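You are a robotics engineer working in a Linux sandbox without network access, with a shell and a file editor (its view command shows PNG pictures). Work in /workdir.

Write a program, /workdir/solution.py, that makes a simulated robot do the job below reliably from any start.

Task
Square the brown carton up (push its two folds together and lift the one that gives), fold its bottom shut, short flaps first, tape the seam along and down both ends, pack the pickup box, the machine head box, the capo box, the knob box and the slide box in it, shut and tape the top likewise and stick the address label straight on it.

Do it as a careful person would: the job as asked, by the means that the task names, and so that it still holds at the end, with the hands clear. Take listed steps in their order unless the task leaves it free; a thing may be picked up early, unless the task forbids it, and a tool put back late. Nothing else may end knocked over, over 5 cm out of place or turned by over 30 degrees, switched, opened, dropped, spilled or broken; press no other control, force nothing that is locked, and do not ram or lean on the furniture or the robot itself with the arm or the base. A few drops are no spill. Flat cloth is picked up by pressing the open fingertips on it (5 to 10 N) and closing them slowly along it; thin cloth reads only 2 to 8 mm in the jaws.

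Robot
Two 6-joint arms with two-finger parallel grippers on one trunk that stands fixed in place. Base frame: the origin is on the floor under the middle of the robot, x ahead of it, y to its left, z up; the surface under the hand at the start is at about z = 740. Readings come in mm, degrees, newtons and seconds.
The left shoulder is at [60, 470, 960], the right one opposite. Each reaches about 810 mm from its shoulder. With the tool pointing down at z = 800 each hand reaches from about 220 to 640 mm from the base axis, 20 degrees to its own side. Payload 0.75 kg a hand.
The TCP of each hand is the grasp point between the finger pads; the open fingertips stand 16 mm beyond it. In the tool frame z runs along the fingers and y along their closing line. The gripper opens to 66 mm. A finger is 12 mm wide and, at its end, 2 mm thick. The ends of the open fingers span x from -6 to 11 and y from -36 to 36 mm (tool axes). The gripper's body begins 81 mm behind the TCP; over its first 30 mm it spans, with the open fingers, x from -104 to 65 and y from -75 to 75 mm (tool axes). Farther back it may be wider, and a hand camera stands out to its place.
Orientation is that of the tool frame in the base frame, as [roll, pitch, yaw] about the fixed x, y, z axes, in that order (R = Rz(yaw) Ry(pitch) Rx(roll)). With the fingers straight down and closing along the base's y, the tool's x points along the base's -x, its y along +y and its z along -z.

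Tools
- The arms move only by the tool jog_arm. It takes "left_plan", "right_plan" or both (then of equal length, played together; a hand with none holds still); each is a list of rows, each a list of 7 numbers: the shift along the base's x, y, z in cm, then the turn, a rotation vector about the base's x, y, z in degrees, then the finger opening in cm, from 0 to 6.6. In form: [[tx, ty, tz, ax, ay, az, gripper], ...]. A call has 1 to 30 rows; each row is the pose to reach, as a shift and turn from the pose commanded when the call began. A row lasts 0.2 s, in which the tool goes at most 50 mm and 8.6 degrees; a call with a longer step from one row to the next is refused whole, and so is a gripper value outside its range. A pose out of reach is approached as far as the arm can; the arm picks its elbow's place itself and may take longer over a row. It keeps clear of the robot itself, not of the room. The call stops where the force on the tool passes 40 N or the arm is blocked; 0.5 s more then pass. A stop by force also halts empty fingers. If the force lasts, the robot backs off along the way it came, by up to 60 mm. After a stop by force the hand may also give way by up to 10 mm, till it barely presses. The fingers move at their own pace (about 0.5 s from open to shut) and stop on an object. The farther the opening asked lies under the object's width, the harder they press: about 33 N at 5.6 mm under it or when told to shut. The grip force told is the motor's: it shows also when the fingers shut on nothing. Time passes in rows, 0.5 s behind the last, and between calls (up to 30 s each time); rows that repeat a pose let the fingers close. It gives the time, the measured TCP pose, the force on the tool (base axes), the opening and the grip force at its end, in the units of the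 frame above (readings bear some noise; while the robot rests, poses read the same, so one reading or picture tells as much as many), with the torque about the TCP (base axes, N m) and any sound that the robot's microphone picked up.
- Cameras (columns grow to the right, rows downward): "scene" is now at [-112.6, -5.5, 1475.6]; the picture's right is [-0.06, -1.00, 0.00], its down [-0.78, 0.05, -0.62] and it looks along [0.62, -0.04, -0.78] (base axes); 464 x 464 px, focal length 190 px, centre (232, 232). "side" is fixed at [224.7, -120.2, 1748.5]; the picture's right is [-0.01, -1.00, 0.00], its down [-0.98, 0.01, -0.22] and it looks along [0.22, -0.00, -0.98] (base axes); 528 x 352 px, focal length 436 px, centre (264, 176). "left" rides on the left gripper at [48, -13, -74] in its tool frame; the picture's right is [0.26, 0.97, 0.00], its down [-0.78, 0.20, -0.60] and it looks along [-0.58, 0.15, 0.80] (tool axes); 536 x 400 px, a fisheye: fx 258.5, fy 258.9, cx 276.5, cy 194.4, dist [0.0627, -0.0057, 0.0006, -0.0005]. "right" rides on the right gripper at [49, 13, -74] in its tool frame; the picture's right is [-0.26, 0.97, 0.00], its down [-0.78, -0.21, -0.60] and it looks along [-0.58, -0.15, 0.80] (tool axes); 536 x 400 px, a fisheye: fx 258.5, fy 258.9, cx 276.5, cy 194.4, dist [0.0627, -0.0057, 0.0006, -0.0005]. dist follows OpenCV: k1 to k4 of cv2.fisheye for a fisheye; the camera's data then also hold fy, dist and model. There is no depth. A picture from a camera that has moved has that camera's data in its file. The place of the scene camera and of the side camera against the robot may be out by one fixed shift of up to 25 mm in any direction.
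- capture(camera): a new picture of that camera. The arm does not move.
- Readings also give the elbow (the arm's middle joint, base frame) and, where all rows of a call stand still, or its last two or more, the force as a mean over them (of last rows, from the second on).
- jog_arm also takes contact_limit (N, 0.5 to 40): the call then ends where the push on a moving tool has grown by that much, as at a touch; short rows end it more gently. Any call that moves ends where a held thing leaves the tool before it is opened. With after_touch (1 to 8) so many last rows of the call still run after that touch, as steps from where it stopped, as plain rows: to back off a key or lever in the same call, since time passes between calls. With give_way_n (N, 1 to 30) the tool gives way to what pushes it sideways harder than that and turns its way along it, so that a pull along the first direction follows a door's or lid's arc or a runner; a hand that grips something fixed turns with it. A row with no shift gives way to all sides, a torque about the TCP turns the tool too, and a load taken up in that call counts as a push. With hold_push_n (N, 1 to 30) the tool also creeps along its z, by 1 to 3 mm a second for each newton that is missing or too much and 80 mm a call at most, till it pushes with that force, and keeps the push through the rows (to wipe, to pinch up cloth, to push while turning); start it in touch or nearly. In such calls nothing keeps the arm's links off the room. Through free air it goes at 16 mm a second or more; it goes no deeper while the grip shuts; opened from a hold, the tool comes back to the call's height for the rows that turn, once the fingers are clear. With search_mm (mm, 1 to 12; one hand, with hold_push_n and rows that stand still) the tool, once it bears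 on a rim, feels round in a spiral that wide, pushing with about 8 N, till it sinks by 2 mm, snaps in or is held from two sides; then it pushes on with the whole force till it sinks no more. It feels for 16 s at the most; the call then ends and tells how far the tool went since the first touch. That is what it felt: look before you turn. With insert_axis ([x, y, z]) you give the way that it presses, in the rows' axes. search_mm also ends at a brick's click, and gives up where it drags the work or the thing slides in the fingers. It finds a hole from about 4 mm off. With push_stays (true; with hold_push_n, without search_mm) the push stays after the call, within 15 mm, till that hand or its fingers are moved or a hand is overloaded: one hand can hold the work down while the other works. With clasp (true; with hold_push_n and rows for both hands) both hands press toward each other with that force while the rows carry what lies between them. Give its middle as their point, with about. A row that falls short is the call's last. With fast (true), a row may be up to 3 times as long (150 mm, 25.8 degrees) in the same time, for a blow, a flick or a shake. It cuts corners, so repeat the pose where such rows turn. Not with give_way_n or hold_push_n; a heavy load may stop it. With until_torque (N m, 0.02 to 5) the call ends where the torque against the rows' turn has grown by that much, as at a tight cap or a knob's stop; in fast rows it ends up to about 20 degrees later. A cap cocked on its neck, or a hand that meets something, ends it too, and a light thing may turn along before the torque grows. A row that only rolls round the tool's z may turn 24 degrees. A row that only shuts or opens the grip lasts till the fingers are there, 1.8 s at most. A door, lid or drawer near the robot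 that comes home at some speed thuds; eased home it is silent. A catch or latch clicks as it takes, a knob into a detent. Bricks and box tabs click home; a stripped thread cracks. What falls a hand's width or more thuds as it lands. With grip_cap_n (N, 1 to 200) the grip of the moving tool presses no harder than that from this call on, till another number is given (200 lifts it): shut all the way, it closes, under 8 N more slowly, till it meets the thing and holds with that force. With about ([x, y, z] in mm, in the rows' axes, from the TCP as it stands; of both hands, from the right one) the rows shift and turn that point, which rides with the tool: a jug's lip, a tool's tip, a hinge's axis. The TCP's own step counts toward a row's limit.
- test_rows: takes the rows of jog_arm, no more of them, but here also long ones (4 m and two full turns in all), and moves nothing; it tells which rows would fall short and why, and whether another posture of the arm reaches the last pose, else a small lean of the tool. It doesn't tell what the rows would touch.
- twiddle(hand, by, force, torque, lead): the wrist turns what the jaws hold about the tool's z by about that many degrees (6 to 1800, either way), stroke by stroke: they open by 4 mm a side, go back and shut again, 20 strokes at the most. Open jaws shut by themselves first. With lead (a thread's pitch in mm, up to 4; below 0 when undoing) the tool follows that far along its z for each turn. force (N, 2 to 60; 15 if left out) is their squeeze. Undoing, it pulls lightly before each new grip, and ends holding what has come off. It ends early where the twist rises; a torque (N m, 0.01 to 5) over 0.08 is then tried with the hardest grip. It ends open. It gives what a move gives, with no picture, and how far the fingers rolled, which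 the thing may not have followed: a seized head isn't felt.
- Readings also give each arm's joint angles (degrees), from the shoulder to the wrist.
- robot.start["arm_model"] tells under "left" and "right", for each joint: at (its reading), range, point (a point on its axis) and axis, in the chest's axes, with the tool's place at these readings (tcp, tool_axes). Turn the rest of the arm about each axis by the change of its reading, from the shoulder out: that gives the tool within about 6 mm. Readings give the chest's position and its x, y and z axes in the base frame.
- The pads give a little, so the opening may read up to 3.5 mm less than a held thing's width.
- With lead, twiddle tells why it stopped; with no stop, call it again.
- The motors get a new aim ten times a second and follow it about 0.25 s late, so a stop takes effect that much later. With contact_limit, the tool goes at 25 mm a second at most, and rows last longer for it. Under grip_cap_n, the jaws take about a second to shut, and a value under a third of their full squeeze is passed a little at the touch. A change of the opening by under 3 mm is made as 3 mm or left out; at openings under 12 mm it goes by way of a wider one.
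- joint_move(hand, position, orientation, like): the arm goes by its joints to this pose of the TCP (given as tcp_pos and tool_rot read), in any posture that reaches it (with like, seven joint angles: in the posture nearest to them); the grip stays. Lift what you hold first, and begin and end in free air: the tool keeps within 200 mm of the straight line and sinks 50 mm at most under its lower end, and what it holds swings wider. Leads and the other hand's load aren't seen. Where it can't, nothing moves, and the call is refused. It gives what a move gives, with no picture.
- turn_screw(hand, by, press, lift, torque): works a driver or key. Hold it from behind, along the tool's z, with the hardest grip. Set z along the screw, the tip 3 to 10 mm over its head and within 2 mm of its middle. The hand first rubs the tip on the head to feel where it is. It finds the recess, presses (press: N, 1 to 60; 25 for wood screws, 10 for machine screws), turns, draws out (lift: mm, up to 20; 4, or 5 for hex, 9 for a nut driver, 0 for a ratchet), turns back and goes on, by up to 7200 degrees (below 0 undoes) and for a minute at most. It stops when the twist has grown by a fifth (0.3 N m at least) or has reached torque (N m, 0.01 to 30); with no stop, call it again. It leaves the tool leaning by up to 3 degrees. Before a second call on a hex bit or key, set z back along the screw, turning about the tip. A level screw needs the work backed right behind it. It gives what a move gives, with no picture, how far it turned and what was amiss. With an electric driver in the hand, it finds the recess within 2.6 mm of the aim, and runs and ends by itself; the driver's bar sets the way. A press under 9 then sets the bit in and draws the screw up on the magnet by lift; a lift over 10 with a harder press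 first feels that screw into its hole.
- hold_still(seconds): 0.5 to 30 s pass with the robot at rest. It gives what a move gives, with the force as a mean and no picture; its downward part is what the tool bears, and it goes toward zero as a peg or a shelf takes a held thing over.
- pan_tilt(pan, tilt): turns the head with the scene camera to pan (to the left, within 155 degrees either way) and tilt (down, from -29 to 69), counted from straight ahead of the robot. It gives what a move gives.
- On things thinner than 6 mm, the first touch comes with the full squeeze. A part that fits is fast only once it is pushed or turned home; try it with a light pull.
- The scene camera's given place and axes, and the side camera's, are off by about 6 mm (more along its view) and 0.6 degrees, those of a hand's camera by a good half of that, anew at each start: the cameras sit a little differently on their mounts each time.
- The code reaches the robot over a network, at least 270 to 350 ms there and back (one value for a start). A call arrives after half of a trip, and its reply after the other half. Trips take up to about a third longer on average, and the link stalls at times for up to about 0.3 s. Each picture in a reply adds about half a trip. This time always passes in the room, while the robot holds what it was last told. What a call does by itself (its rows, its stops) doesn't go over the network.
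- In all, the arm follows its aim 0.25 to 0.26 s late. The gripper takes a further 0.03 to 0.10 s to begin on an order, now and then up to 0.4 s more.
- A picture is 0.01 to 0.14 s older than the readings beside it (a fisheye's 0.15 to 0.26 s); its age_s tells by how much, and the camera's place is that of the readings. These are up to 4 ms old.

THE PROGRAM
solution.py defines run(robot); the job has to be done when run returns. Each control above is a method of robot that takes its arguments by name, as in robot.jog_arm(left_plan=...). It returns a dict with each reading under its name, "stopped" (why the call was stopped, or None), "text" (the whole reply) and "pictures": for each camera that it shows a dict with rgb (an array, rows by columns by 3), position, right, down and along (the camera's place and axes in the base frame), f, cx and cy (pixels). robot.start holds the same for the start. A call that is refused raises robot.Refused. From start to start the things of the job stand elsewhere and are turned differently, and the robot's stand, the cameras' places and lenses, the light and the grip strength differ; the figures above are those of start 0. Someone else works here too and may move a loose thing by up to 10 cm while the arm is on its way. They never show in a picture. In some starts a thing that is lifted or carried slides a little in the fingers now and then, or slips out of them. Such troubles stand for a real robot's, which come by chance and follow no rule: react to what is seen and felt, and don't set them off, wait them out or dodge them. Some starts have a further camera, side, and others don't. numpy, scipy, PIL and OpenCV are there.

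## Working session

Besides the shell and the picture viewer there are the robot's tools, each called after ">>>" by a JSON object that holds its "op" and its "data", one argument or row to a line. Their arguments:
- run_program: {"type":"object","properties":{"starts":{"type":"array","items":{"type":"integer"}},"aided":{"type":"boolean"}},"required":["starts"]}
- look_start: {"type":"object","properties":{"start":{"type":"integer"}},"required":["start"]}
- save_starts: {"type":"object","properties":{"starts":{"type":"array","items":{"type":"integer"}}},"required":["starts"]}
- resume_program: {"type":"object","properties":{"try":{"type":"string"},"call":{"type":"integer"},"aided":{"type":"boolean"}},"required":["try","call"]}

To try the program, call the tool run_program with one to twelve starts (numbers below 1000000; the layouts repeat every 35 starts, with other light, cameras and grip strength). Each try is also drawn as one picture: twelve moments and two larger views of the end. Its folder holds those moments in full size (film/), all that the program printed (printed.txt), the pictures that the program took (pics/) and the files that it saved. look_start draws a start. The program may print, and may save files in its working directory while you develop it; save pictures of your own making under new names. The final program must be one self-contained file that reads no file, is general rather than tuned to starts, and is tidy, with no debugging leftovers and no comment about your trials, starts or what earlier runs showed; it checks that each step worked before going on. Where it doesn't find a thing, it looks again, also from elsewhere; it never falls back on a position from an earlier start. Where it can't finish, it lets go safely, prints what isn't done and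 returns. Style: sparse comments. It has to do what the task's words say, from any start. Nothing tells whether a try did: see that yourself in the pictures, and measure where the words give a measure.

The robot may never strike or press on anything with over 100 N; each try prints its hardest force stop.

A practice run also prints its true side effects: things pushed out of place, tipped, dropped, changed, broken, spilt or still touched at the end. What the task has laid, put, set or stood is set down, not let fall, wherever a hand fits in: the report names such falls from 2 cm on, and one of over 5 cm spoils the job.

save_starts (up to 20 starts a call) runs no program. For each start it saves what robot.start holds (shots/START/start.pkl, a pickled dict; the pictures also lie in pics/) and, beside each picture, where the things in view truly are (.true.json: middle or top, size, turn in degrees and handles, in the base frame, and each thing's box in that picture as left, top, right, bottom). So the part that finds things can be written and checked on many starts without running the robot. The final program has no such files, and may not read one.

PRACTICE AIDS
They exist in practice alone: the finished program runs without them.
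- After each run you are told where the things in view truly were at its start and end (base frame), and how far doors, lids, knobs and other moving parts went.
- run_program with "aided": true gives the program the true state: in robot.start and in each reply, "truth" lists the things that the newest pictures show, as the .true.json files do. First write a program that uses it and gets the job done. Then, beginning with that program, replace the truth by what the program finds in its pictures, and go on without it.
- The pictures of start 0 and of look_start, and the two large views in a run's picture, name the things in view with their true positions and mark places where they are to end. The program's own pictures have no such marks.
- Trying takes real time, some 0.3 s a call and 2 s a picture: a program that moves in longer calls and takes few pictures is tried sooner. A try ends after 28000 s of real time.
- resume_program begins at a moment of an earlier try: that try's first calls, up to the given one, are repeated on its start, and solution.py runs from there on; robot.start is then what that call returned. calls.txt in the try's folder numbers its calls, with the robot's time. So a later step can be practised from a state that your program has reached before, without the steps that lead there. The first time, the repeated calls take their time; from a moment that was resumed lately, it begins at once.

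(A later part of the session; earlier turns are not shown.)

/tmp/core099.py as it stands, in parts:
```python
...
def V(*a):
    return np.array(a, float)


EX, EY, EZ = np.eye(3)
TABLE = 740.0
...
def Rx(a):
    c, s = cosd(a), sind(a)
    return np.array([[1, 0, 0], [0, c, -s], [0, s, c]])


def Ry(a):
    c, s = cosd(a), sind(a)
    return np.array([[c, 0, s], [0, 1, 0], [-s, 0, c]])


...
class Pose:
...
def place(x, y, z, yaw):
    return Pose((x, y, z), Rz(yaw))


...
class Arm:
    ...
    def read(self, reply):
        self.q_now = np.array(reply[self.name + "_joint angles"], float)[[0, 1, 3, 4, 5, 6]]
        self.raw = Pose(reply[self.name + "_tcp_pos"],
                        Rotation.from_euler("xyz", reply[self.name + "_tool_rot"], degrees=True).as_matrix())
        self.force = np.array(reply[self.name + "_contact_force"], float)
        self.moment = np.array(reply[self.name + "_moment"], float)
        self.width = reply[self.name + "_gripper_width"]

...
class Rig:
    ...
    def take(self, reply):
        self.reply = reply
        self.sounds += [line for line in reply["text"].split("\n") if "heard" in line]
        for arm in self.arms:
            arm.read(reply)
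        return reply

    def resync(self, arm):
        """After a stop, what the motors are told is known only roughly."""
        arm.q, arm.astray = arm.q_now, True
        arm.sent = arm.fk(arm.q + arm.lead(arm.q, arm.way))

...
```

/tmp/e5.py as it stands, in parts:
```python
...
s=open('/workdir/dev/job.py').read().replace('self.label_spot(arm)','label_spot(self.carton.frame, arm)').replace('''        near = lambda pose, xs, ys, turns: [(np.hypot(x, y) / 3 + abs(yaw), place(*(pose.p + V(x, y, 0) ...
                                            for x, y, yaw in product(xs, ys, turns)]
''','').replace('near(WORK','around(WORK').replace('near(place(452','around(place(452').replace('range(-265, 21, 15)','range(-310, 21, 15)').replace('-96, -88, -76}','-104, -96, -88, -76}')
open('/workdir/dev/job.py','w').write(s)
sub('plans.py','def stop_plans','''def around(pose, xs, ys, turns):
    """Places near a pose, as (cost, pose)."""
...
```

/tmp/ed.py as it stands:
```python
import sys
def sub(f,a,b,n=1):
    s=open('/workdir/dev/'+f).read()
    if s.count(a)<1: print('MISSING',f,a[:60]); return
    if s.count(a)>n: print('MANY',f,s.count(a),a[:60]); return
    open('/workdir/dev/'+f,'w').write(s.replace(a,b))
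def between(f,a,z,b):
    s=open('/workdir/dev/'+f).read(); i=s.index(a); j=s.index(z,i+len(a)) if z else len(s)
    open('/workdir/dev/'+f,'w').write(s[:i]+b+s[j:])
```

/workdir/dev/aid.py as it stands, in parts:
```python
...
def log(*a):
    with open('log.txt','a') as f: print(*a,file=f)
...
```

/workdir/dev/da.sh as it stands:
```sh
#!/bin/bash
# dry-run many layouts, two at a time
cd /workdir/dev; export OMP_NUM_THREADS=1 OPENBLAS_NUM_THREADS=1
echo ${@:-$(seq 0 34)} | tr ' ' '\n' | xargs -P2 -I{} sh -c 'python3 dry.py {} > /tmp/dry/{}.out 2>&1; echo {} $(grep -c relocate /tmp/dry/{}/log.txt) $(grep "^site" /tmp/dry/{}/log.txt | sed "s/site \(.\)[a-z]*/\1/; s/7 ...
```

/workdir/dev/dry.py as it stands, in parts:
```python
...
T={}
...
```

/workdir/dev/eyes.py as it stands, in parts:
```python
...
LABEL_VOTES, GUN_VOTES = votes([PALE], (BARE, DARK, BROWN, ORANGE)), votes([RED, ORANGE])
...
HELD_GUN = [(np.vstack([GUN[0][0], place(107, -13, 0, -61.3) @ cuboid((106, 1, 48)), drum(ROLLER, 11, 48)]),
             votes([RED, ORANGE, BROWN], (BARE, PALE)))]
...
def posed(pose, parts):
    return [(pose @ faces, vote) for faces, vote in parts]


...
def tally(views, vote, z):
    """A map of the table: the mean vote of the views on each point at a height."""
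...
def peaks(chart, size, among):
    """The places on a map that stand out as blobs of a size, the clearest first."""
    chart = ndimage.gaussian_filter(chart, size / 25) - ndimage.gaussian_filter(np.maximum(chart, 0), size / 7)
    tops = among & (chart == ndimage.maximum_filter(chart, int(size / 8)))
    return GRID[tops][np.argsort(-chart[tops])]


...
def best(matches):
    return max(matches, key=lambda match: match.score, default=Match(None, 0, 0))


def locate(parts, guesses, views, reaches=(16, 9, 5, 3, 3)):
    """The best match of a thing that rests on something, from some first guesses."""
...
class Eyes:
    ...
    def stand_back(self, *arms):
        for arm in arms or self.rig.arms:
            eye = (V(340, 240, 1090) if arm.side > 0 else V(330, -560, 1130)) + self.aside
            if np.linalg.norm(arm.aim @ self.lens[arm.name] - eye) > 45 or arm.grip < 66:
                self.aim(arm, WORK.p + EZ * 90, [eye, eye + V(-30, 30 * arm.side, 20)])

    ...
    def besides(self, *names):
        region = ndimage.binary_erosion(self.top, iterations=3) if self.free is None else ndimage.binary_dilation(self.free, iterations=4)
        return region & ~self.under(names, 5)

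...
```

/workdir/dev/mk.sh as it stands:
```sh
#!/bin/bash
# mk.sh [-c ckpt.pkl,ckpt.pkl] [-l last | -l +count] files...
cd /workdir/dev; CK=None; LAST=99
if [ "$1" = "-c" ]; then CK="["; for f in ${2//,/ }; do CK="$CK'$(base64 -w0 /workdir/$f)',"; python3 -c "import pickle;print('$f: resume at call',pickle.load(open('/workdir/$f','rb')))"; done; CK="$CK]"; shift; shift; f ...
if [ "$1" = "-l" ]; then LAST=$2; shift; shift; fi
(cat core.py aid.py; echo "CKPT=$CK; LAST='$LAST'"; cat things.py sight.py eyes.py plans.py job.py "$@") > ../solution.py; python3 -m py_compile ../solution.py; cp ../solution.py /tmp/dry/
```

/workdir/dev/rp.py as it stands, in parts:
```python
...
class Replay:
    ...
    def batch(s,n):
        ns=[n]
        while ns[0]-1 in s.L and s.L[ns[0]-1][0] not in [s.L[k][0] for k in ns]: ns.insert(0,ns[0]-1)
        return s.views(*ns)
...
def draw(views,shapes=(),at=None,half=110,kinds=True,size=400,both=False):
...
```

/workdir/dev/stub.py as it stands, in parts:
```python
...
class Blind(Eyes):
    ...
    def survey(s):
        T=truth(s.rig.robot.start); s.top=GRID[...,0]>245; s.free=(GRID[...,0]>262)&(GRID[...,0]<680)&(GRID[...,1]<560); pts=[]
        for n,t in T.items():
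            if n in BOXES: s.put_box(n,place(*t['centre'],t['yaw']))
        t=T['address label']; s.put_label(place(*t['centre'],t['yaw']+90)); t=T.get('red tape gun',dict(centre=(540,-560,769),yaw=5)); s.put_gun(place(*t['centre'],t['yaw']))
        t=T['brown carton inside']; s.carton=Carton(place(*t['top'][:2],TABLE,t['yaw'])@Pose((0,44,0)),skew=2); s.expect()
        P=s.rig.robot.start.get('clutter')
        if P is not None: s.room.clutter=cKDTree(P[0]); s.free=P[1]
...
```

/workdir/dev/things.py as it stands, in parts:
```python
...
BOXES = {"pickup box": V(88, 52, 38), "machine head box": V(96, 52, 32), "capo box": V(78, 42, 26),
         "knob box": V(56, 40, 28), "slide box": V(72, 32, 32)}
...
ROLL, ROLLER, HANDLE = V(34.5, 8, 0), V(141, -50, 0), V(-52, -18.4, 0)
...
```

```bash
cd /workdir/dev; cat > /tmp/e.py <<'E'
exec(open('/tmp/ed.py').read())
sub('stub.py',"        t=T['brown carton inside']; s.carton=","        s.room['wall']=(Pose((300,min(t['centre'][1]-245,-760)-110,1000)),(2000,200,1000))\n        t=T['brown carton inside']; s.carton=")
E
python3 /tmp/e.py; grep -c wall stub.py aid.py; bash mk.sh stub.py; (time bash da.sh 21 33 3 31) 2>&1 | cut -c1-220 | sort -n; grep -c "SLIDE" /tmp/dry/{21,33,3,31}/log.txt; bash mk.sh -c runs/099_start21/ck_5.pkl -l +1 stub.py; grep -n "gun gripped\|see gun" ../runs/099_start21/log.txt | head -5
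```

```text
stub.py:2
aid.py:1

real	1m57.748s
sys	0m0.270s
user	3m35.095s
3 11 s 15 [ 378 -182 ] -52 80 l 23 [ 437 -170 ] -66 29 f 41 [ 390 -190 ] -90 24 dry ok, clock 1355
21 10 s 16 [ 378 -182 ] -52 127 l 11 [ 452 -170 ] -66 120 f 27 [410 -55 ] -104 73 dry ok, clock 1331
31 10 s 15 [ 378 -182 ] -52 100 l 10 [ 452 -170 ] -66 55 f 56 [ 370 -190 ] -100 14 dry ok, clock 1380
33 10 s 16 [ 378 -182 ] -52 83 l 17 [ 452 -170 ] -66 74 f 36 [430 20 ] -104 23 dry ok, clock 1375
/tmp/dry/21/log.txt:0
/tmp/dry/33/log.txt:0
/tmp/dry/3/log.txt:0
/tmp/dry/31/log.txt:0
runs/099_start21/ck_5.pkl: resume at call 430
276:  see gun #433 71/1 [ 438.7 -514.2  769. ] 11 err[10.7  4.8  0. ] 0.1 
278:  see gun #438 104/3 [ 438.7 -514.9  769. ] 11 err[10.7  4.1  0. ] 0.4 
279:  see gun #442 95/3 [ 439.1 -515.3  769. ] 11 err[11.1  3.7  0. ] 0.4 
280:gun gripped #444 r e[ 0.3 -1.2 -0.6] F[-2.8 -2.4  3.4] w22  | C[309, -235, 871] yaw-54 tilt90 bbf=45.5 ftf=1.4 lbf=88.8 lw=87.6 rbf=88.7 rtf=0.1 
285:  see gun #451 54/5 [ 413.9 -630.1  769. ] 54 err[10.9  5.9  0. ] 0.4 
```

>>> {"op": "resume_program", "data": {
  "try": "099_start21",
  "call": 430,
  "aided": true
}}

```text
start 21: the program ran to its end; ended at 936 s after 89 calls; force stops 1, the hardest at 40 N; side effects: none; picture: runs/100_start21/film.png
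truly, at the start (base frame, mm): brown carton middle [349.0, -101.0, 742.0], turned -87.0 degrees; pickup box middle [286.0, 120.0, 759.0], turned -81.0 degrees; brown carton inside top [305.0, -103.0, 823.0], turned -87.0 degrees; machine head box middle [482.0, 318.0, 756.0], turned 170.0 degrees; capo box middle [396.0, 110.0, 753.0], turned -8.0 degrees; knob box middle [569.0, -86.0, 754.0], turned -155.0 degrees; slide box middle [375.0, 219.0, 756.0], turned 117.0 degrees; address label middle [576.0, 178.0, 815.0], turned -106.0 degrees; brown carton left wall middle [347.0, -61.0, 748.0], turned to 2.0 degrees (shut 90.0, open 0.0); brown carton left bottom flap middle [260.0, -65.0, 748.0], turned to 0.0 degrees (shut 90.0, open 0.0); brown carton left top flap middle [434.0, -56.0, 748.0], turned to 0.0 degrees (shut 90.0, open 0.0); brown carton front bottom flap middle [258.0, -106.0, 742.0], turned to 0.0 degrees (shut 90.0, open 0.0); brown carton front top flap middle [440.0, -96.0, 742.0], turned to 0.0 degrees (shut 90.0, open 0.0); brown carton back wall middle [358.0, -260.0, 751.0], turned to 178.0 degrees (shut 90.0, open 0.0); brown carton back bottom flap middle [266.0, -265.0, 751.0], turned to 0.0 degrees (shut 90.0, open 0.0); brown carton back top flap middle [449.0, -256.0, 751.0], turned to 0.0 degrees (shut 90.0, open 0.0)
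truly, at the end (base frame, mm): brown carton middle [309.0, -233.0, 871.0], turned -53.0 degrees; pickup box middle [503.0, 306.0, 759.0], turned -30.0 degrees; brown carton inside top [374.0, -183.0, 916.0], turned -53.0 degrees; machine head box middle [323.0, 294.0, 756.0], turned -150.0 degrees; capo box middle [338.0, 384.0, 753.0], turned -31.0 degrees; knob box middle [264.0, 354.0, 754.0], turned -151.0 degrees; slide box middle [413.0, 339.0, 756.0], turned 0.0 degrees; address label middle [576.0, 178.0, 815.0], turned -106.0 degrees; brown carton right bottom flap middle [426.0, -250.0, 918.0], turned to 90.0 degrees (shut 90.0, open 0.0); brown carton left wall middle [302.0, -89.0, 871.0], turned to 87.6 degrees (shut 90.0, open 0.0); brown carton left bottom flap middle [326.0, -122.0, 918.0], turned to 90.0 degrees (shut 90.0, open 0.0); brown carton right wall middle [449.0, -283.0, 871.0], turned to 87.6 degrees (shut 90.0, open 0.0); brown carton front bottom flap middle [341.0, -208.0, 922.0], turned to 90.2 degrees (shut 90.0, open 0.0); red tape gun middle [425.0, -520.0, 769.0], turned 12.0 degrees; brown carton back bottom flap middle [411.0, -164.0, 922.0], turned to 90.3 degrees (shut 90.0, open 0.0); brown carton back wall middle [443.0, -139.0, 871.0], turned to 92.4 degrees (shut 90.0, open 0.0)
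truly, parts that move: brown carton left wall turns from 90 (shut) to 0 (open) degrees: 2 at the start, 2 to 91.8 on the way, 87.6 at the end; brown carton left bottom flap turns from 90 (shut) to 0 (open) degrees: 0 at the start, 0 to 95.5 on the way, 90 at the end; brown carton left top flap turns from 90 (shut) to 0 (open) degrees: 0 at the start, 0 to 0 on the way, 0 at the end; brown carton front bottom flap turns from 90 (shut) to 0 (open) degrees: 0 at the start, -3.4 to 90.5 on the way, 90.2 at the end; brown carton front top flap turns from 90 (shut) to 0 (open) degrees: 0 at the start, -0.3 to 4.1 on the way, 1.5 at the end; brown carton back wall turns from 90 (shut) to 0 (open) degrees: 178 at the start, 88.2 to 178 on the way, 92.4 at the end; brown carton back bottom flap turns from 90 (shut) to 0 (open) degrees: 0 at the start, -5.4 to 90.3 on the way, 90.3 at the end; brown carton back top flap turns from 90 (shut) to 0 (open) degrees: 0 at the start, 0 to 4.5 on the way, 2.2 at the end
```

```bash
cd /workdir/runs; r=$(ls -d 1* | tail -1); echo $r; cat $r/log.txt | /tmp/f 200 | grep -v "^tape" | head -50
```

```text
100_start21
===== 5 tape the bottom t 756.9 call 430
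 see gun #433 72/1 [ 438.7 -514.2 769. ] 11 err[10.7 4.8 0. ] 0.1 
begin fetch_gun right 9.6 [2] 252 [-29. -0.2 149.3 105.9 32.7 38.3]
 see gun #438 102/4 [ 438.8 -514.7 769. ] 11 err[10.8 4.3 0. ] 0.4 
 see gun #442 89/3 [ 438.9 -515.1 769. ] 11 err[10.9 3.9 0. ] 0.4 
TEXT 444 left_mean force: [-0.63, 0.19, 0.19]
TEXT 444 right_mean force: [-2.38, 1.4, 3.93]
gun gripped #444 r e[-0.4 -1.5 -0.8] F[-2.9 -1.1 4.8] w22 | C[309, -235, 871] yaw-54 tilt90 bbf=45.5 ftf=1.4 lbf=88.8 lw=87.6 rbf=88.7 
hoisted #446 r e[ 0.1 0.2 -2.8] F[ 0.6 -0.4 -6.4] w22 | C[309, -235, 871] yaw-54 tilt90 bbf=45.5 lbf=88.8 lw=87.6 rbf=88.7 
begin start_tape right 2.7 [0] 1 [ -4.3 5.4 77.4 36.7 75.8 -41.5]
 see gun #452 332/53 [ 536.7 -387.4 1089.3] 115 err[ 9.7 2.6 -2.7] 1.3 [4.2 2.5]
begin start_tape right 0.1 [0] 1 [ -3.6 6.7 74. 34.4 79. -38.5]
 see gun #457 296/71 [ 529.5 -390.8 1087.2] 129 err[ 8.5 2.2 -2.8] 3.1 [2.1 1.1]
 see carton #457 123/6 [ 384.3 -187.9 922. ] -54 S skew 88(87.6) flaps [90. 82. 54. 41.]([88.8, 88.7, 52.9, 45.5]) err[7.8 1.1] 0.3
begin start_tape left 2.1 [6] 18 [ 66.7 38.3 52. -13.9 40.4 22.6]
TEXT 458 left joints allow a turn about the tool's z of: [190.0, -150.0]
span #459 l e[ 5.6 -4.4 32.6] F[ 1.4 -0.8 14.4] w66 | C[308, -235, 871] yaw-54 tilt90 bbf=90 fbf=89.6 lbf=89.7 lw=87.6 rbf=89.7 
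 see carton #463 102/4 [ 384.3 -187.8 922. ] -54 S skew 88(87.6) flaps [90. 89. 91. 91.]([89.7, 89.7, 89.9, 90.0]) err[7.4 2. ] -0.1
TEXT 467 heard: rip
TEXT 474 heard: rip, rip
begin run_tape left 4.4 [26] 108 [ 43. 47.9 47.9 -119.4 -73.7 93.6]
 see carton #481 113/3 [ 380.5 -181.6 922. ] -53 S skew 88(87.6) flaps [90. 85. 85. 89.]([90.0, 90.0, 90.3, 90.2]) err[7.8 1.8] 0.6
begin run_tape left 2.5 [24] 108 [ 44.5 45.5 48.3 -127.3 -73.8 98.6]
steady #485 l e[ 5.2 -5.1 25.6] F[ 4. -0.3 16.5] w22 | C[305, -229, 871] yaw-54 tilt90 bbf=90.2 fbf=90.3 lbf=90 lw=87.6 rbf=90 
TEXT 486 heard: rip, rip, rip
TEXT 499 heard: snap
begin return_gun right 10.6 [1] 7 [-11.6 8.1 93.5 -9.5 88.9 130.6]
 see gun #507 153/57 [ 420.9 -543.7 926.1] 36 err[ 9.9 5.3 -1.9] -0.0 [12.6 5.8]
begin return_gun right 6.9 [1] 7 [-14.4 4.6 95.3 -5.3 86.7 127.8]
gun down #511 r e[-0.2 0.1 4. ] F[-3.6 -3.4 15.4] w22 | C[309, -233, 871] yaw-53 tilt90 bbf=90.3 ftf=1.5 lbf=90 lw=87.6 rbf=90 
 see carton #519 161/10 [ 383.2 -184.4 922. ] -52 S skew 88(87.6) flaps [90. 81. 87. 82.]([90.0, 90.0, 90.2, 90.3]) err[7.1 1.4] 0.6
TAPE [0.79, 0.78, 0.73, 0.57, 0.59, 0.48, 0.88] [90. 80.7 87. 82.1]
CHECKPOINT 6 519
```

```bash
cd /workdir/dev; sed -n 443,452p ../runs/099_start21/calls.txt; sed -n 281,288p ../runs/099_start21/log.txt | cut -c1-150; cat > x1.py <<'E'

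_restore=restore
def restore(robot):
    job=_restore(robot); rig=job.rig
    rig.take(robot.start)
    for a in rig.arms:
        a.grip=66 if a.width>20 else 0; rig.resync(a)
    job.gun_home=job.eyes.gun; job.eyes.stand_back()
    return job
E
bash mk.sh -c runs/099_start21/ck_5.pkl -l +1 stub.py x1.py
```

```text
443 777.4 s jog_arm
444 779.1 s jog_arm
445 786.5 s jog_arm
446 789.1 s jog_arm
447 792.7 s jog_arm
448 793.8 s joint_move
449 794.1 s capture
450 794.6 s capture
451 795.1 s capture
452 798.8 s jog_arm
STOP stopped in row 30 (right hand): the held thing left the tool; the commanded pose is now the measured one []
MISHAP stopped in row 30 (right hand): the held thing left the tool; the commanded pose is now the measured one
begin aim right 1.6 [6] 20 [-39.9 -23.1 122.1  47.6  93.8 149.5]
RESYNC right True [ -1.   -0.2 -13.9]
  see gun #451 54/5 [ 413.9 -630.1  769. ] 54 err[10.9  5.9  0. ] 0.4 
begin fetch_gun right 1.7 [0] 252 [-53.   27.8 102.7  46.7  77.3  45.5]
TEXT 452 the right forearm leant on something, up to 25 N
TEXT 452 stopped in row 12 (right hand): the arm was blocked (forearm on something outside); the commanded pose is now the measured one
runs/099_start21/ck_5.pkl: resume at call 430
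```

>>> {"op": "resume_program", "data": {
  "try": "099_start21",
  "call": 446,
  "aided": true
}}

```text
start 21: the program ran to its end; ended at 850 s after 44 calls; force stops 0; side effects: none; picture: runs/101_start21/film.png
truly, at the start (base frame, mm): brown carton middle [349.0, -101.0, 742.0], turned -87.0 degrees; pickup box middle [286.0, 120.0, 759.0], turned -81.0 degrees; brown carton inside top [305.0, -103.0, 823.0], turned -87.0 degrees; machine head box middle [482.0, 318.0, 756.0], turned 170.0 degrees; capo box middle [396.0, 110.0, 753.0], turned -8.0 degrees; knob box middle [569.0, -86.0, 754.0], turned -155.0 degrees; slide box middle [375.0, 219.0, 756.0], turned 117.0 degrees; address label middle [576.0, 178.0, 815.0], turned -106.0 degrees; brown carton left wall middle [347.0, -61.0, 748.0], turned to 2.0 degrees (shut 90.0, open 0.0); brown carton left bottom flap middle [260.0, -65.0, 748.0], turned to 0.0 degrees (shut 90.0, open 0.0); brown carton left top flap middle [434.0, -56.0, 748.0], turned to 0.0 degrees (shut 90.0, open 0.0); brown carton front bottom flap middle [258.0, -106.0, 742.0], turned to 0.0 degrees (shut 90.0, open 0.0); brown carton front top flap middle [440.0, -96.0, 742.0], turned to 0.0 degrees (shut 90.0, open 0.0); brown carton back wall middle [358.0, -260.0, 751.0], turned to 178.0 degrees (shut 90.0, open 0.0); brown carton back bottom flap middle [266.0, -265.0, 751.0], turned to 0.0 degrees (shut 90.0, open 0.0); brown carton back top flap middle [449.0, -256.0, 751.0], turned to 0.0 degrees (shut 90.0, open 0.0)
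truly, at the end (base frame, mm): brown carton middle [309.0, -235.0, 871.0], turned -54.0 degrees; pickup box middle [503.0, 306.0, 759.0], turned -30.0 degrees; brown carton inside top [375.0, -187.0, 916.0], turned -54.0 degrees; machine head box middle [323.0, 294.0, 756.0], turned -150.0 degrees; capo box middle [338.0, 384.0, 753.0], turned -31.0 degrees; knob box middle [264.0, 354.0, 754.0], turned -151.0 degrees; slide box middle [413.0, 339.0, 756.0], turned 0.0 degrees; address label middle [576.0, 178.0, 815.0], turned -106.0 degrees; red tape gun middle [428.0, -528.0, 789.0], turned 27.0 degrees; brown carton right wall middle [448.0, -288.0, 871.0], turned to 87.6 degrees (shut 90.0, open 0.0); brown carton right bottom flap middle [426.0, -255.0, 919.0], turned to 88.7 degrees (shut 90.0, open 0.0); brown carton left wall middle [306.0, -90.0, 871.0], turned to 87.6 degrees (shut 90.0, open 0.0); brown carton left bottom flap middle [328.0, -124.0, 919.0], turned to 88.8 degrees (shut 90.0, open 0.0); label feeder middle [601.0, 171.0, 777.0], turned -106.0 degrees; brown carton front bottom flap middle [335.0, -216.0, 947.0], turned to 52.9 degrees (shut 90.0, open 0.0); brown carton back bottom flap middle [422.0, -161.0, 951.0], turned to 45.5 degrees (shut 90.0, open 0.0)
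truly, parts that move: brown carton left wall turns from 90 (shut) to 0 (open) degrees: 2 at the start, 2 to 87.6 on the way, 87.6 at the end; brown carton left bottom flap turns from 90 (shut) to 0 (open) degrees: 0 at the start, 0 to 88.8 on the way, 88.8 at the end; brown carton left top flap turns from 90 (shut) to 0 (open) degrees: 0 at the start, 0 to 0 on the way, 0 at the end; brown carton front bottom flap turns from 90 (shut) to 0 (open) degrees: 0 at the start, 0 to 52.9 on the way, 52.9 at the end; brown carton front top flap turns from 90 (shut) to 0 (open) degrees: 0 at the start, 0 to 1.4 on the way, 1.4 at the end; brown carton back wall turns from 90 (shut) to 0 (open) degrees: 178 at the start, 92.4 to 178 on the way, 92.4 at the end; brown carton back bottom flap turns from 90 (shut) to 0 (open) degrees: 0 at the start, 0 to 45.5 on the way, 45.5 at the end; brown carton back top flap turns from 90 (shut) to 0 (open) degrees: 0 at the start, 0 to 0 on the way, 0 at the end
trying again: the tape gun has moved
trying again: the right arm can't work at [279.  72. 839.]
trying again: the tape gun isn't to be seen
trying again: the right arm can't work at [277.  73. 839.]
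trying again: the tape doesn't take
trying again: the right arm can't work at [277.  75. 839.]
trying again: the tape gun isn't to be seen
trying again: the right arm can't work at [366. 141. 839.]
trying again: the right arm can't work at [277.  74. 839.]
TROUBLE 5 the tape gun isn't put back
```

```bash
cd /workdir/runs; r=$(ls -d 1* | tail -1); echo $r; cat $r/log.txt | /tmp/f 200 | grep -v "^tape" | head -50
```

```text
101_start21
RESYNC right True [ 3.4 0.4 11.7]
===== 5 tape the bottom t 793.2 call 432
 see gun #435 38/27 [ 329.7 -575.2 769. ] -5 err[ 22.7 -8.2 -15. ] -25.4 
SLIDE GUN [ 329.7 -575.2 769. ] -5.429891471997672
begin slide_gun right 1.0 [2] 36 [-30.2 -10.4 139. -0.6 54.2 152. ]
 see gun #445 61/38 [ 451.9 -537. 769. ] 8 err[ 23.9 -9. -20. ] -19.0 
begin fetch_gun right 12.1 [1] 252 [-30.5 1.9 146.3 106.4 31.6 39.5]
 see gun #449 14/10 [289.8 323. 769. ] -22 err[-138.2 851. -20. ] -48.9 
MISHAP the tape gun has moved
 see gun #453 14/10 [289.1 327.8 769. ] -27 err[-138.9 855.8 -20. ] -54.4 
SLIDE GUN [289.1 327.8 769. ] -27.3560216395121
begin slide_gun right inf None 36 None
WHY far
MISHAP the right arm can't work at [279. 72. 839.]
 see gun #457 13/10 [289.3 331.1 769. ] -31 err[-138.7 859.1 -20. ] -57.6 
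MISHAP the tape gun isn't to be seen
TEXT 458 left joints allow a turn about the tool's z of: [90.0, -250.0]
RESYNC left True [ 0.4 -1.3 6.7]
 see gun #462 15/11 [285.9 328.7 769. ] -28 err[-142.1 856.7 -20. ] -55.1 
SLIDE GUN [285.9 328.7 769. ] -28.071956233530752
begin slide_gun right inf None 36 None
WHY far
MISHAP the right arm can't work at [277. 73. 839.]
MISHAP the tape doesn't take
 see gun #465 16/10 [286.1 330. 769. ] -30 err[-141.9 858. -20. ] -56.8 
SLIDE GUN [286.1 330. 769. ] -29.77744597438077
begin slide_gun right inf None 36 None
WHY far
MISHAP the right arm can't work at [277. 75. 839.]
 see gun #468 15/13 [343.4 345.5 769. ] -145 err[-84.6 873.5 -20. ] -172.2 
MISHAP the tape gun isn't to be seen
 see gun #471 17/12 [345.9 344.4 769. ] -149 err[-82.1 872.4 -20. ] -176.2 
SLIDE GUN [345.9 344.4 769. ] -149.19290443001879
begin slide_gun right inf None 36 None
WHY far
MISHAP the right arm can't work at [366. 141. 839.]
 see gun #474 15/11 [285.9 329.7 769. ] -29 err[-142.1 857.7 -20. ] -56.0 
SLIDE GUN [285.9 329.7 769. ] -28.957709278469785
begin slide_gun right inf None 36 None
WHY far
MISHAP the right arm can't work at [277. 74. 839.]
```

View /workdir/runs/101_start21/film.png

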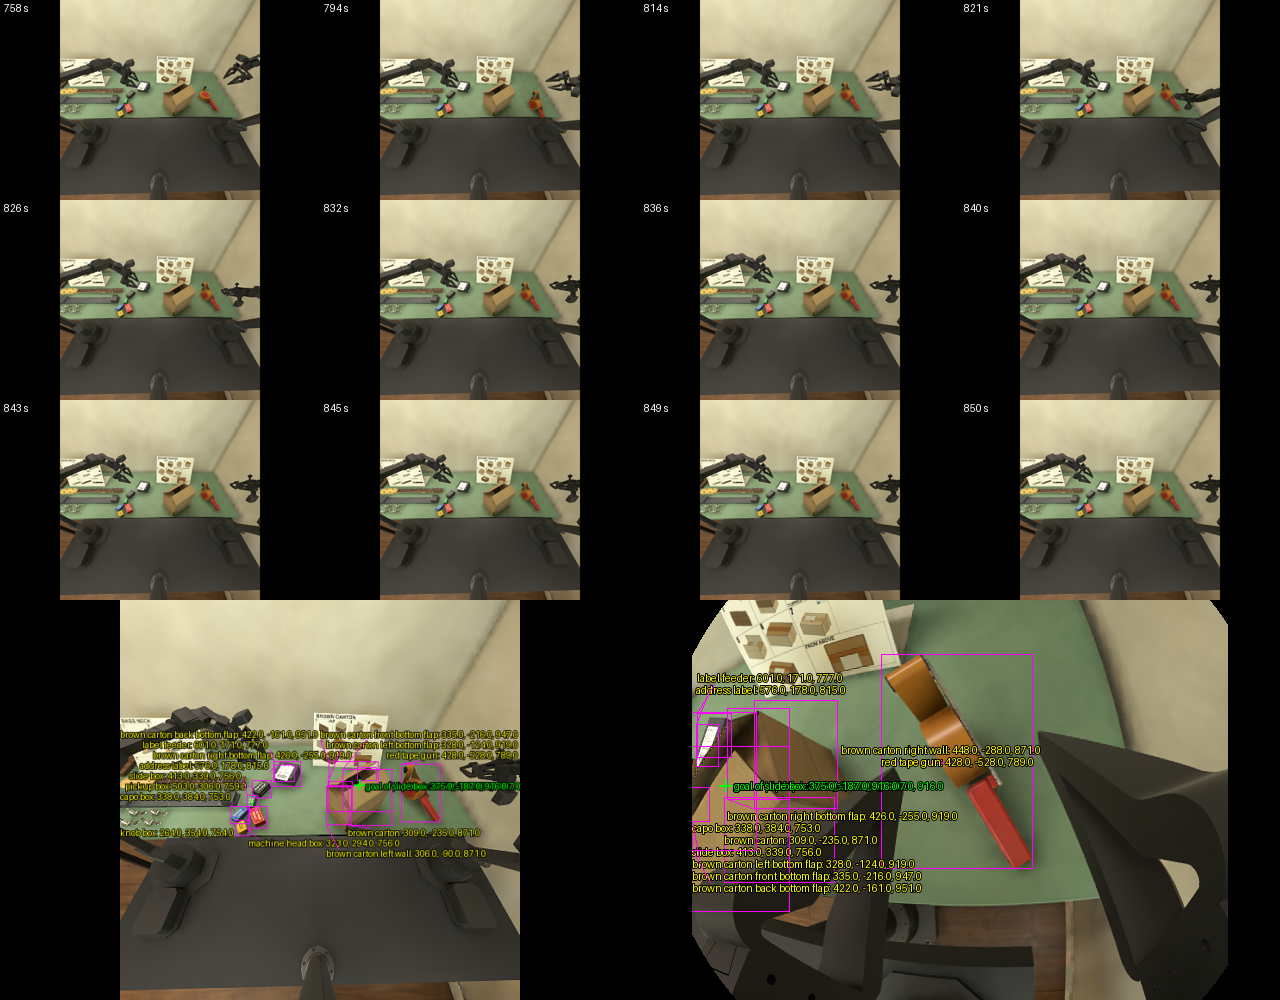

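```bash
cd /workdir/dev; bash mk.sh stub.py; cp ../runs/099_start21/ck_5.pkl ../runs/101_start21/; cat > /tmp/w.py <<'E'
exec(open('/workdir/dev/rp.py').read())
import time
RESTS = (Pose(), Pose(EZ * 20, Ry(-20.5) @ Rx(-90)), Pose(EZ * 16, Ry(-6) @ Rx(90)), Pose(EZ * -4, Rx(180)))
for run,ck,ns in (('101_start21',5,(435,445,449,453)),('099_start21',5,(433,451,458)),('099_start11',5,())):
  R=Replay(run); J=R.job(ck); E=J.eyes
  if not ns: ns=[int(l.split('#')[1].split()[0]) for l in open(R.run+'/log.txt') if 'see gun' in l][3:5]
  for n in ns:
    views=R.batch(n); t=time.time(); out=[]
    for rest in RESTS:
        parts=posed(rest,HELD_GUN); among=E.besides('feeder',*BOXES)
        spot=peaks(tally(views,GUN_VOTES,TABLE+55),110,E.top&among)[0]
        m=best(locate(parts,[place(*spot[:2],TABLE+29,yaw)@Pose(-(rest@ROLL)*V(1,1,0))],views) for yaw in range(0,360,30))
        out.append((m,rest))
    T=R.T['red tape gun']
    print(run,n,T['centre'],T['yaw'],T['tilt'],[(np.round(m.thing.p[:2]).tolist(),round(m.thing.yaw),round(m.met),round(m.missed)) for m,_ in out],round(time.time()-t,1))
    if n==445:
        m,rest=max(out,key=lambda o:o[0].score); draw(views,[m.thing@(rest@HELD_GUN[0][0])],at=m.thing.p,half=200,both=True,size=450)
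E
python3 /tmp/w.py 2>&1 | tail -40
```

```text
101_start21 435 [307.0, -567.0, 784.0] 20.0 90 [([322.0, -577.0], -7, 49, 79), ([313.0, -566.0], 21, 74, 64), ([320.0, -564.0], 21, 64, 75), ([391.0, -592.0], 159, 62, 86)] 1.7
101_start21 445 [428.0, -528.0, 789.0] 27.0 90 [([452.0, -537.0], 8, 71, 91), ([438.0, -524.0], 26, 130, 28), ([440.0, -523.0], 27, 78, 84), ([448.0, -534.0], 27, 67, 101)] 1.7
101_start21 449 [428.0, -528.0, 789.0] 27.0 90 [([447.0, -532.0], 12, 71, 211), ([440.0, -524.0], 27, 192, 49), ([441.0, -526.0], 28, 101, 108), ([444.0, -528.0], 32, 58, 224)] 1.9
101_start21 453 [428.0, -528.0, 789.0] 27.0 90 [([451.0, -537.0], 10, 86, 212), ([440.0, -525.0], 27, 239, 53), ([439.0, -527.0], 28, 109, 119), ([520.0, -531.0], 175, 65, 195)] 1.8
099_start21 433 [428.0, -519.0, 769.0] 11.0 0 [([438.0, -514.0], 11, 128, 12), ([491.0, -505.0], 159, 36, 88), ([420.0, -481.0], -19, 35, 87), ([508.0, -508.0], 178, 76, 67)] 1.7
099_start21 451 [403.0, -636.0, 769.0] 54.0 0 [([413.0, -631.0], 54, 107, 8), ([402.0, -609.0], 75, 41, 67), ([453.0, -567.0], -164, 39, 98), ([458.0, -583.0], -139, 82, 72)] 1.7
099_start21 458 [403.0, -636.0, 769.0] 54.0 0 [([413.0, -632.0], 53, 179, 29), ([459.0, -575.0], -148, 42, 203), ([377.0, -572.0], -29, 29, 173), ([392.0, -586.0], -6, 108, 113)] 1.9
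Traceback (most recent call last):
  File "/tmp/w.py", line 14, in <module>
    T=R.T['red tape gun']
      ~~~^^^^^^^^^^^^^^^^
KeyError: 'red tape gun'
```

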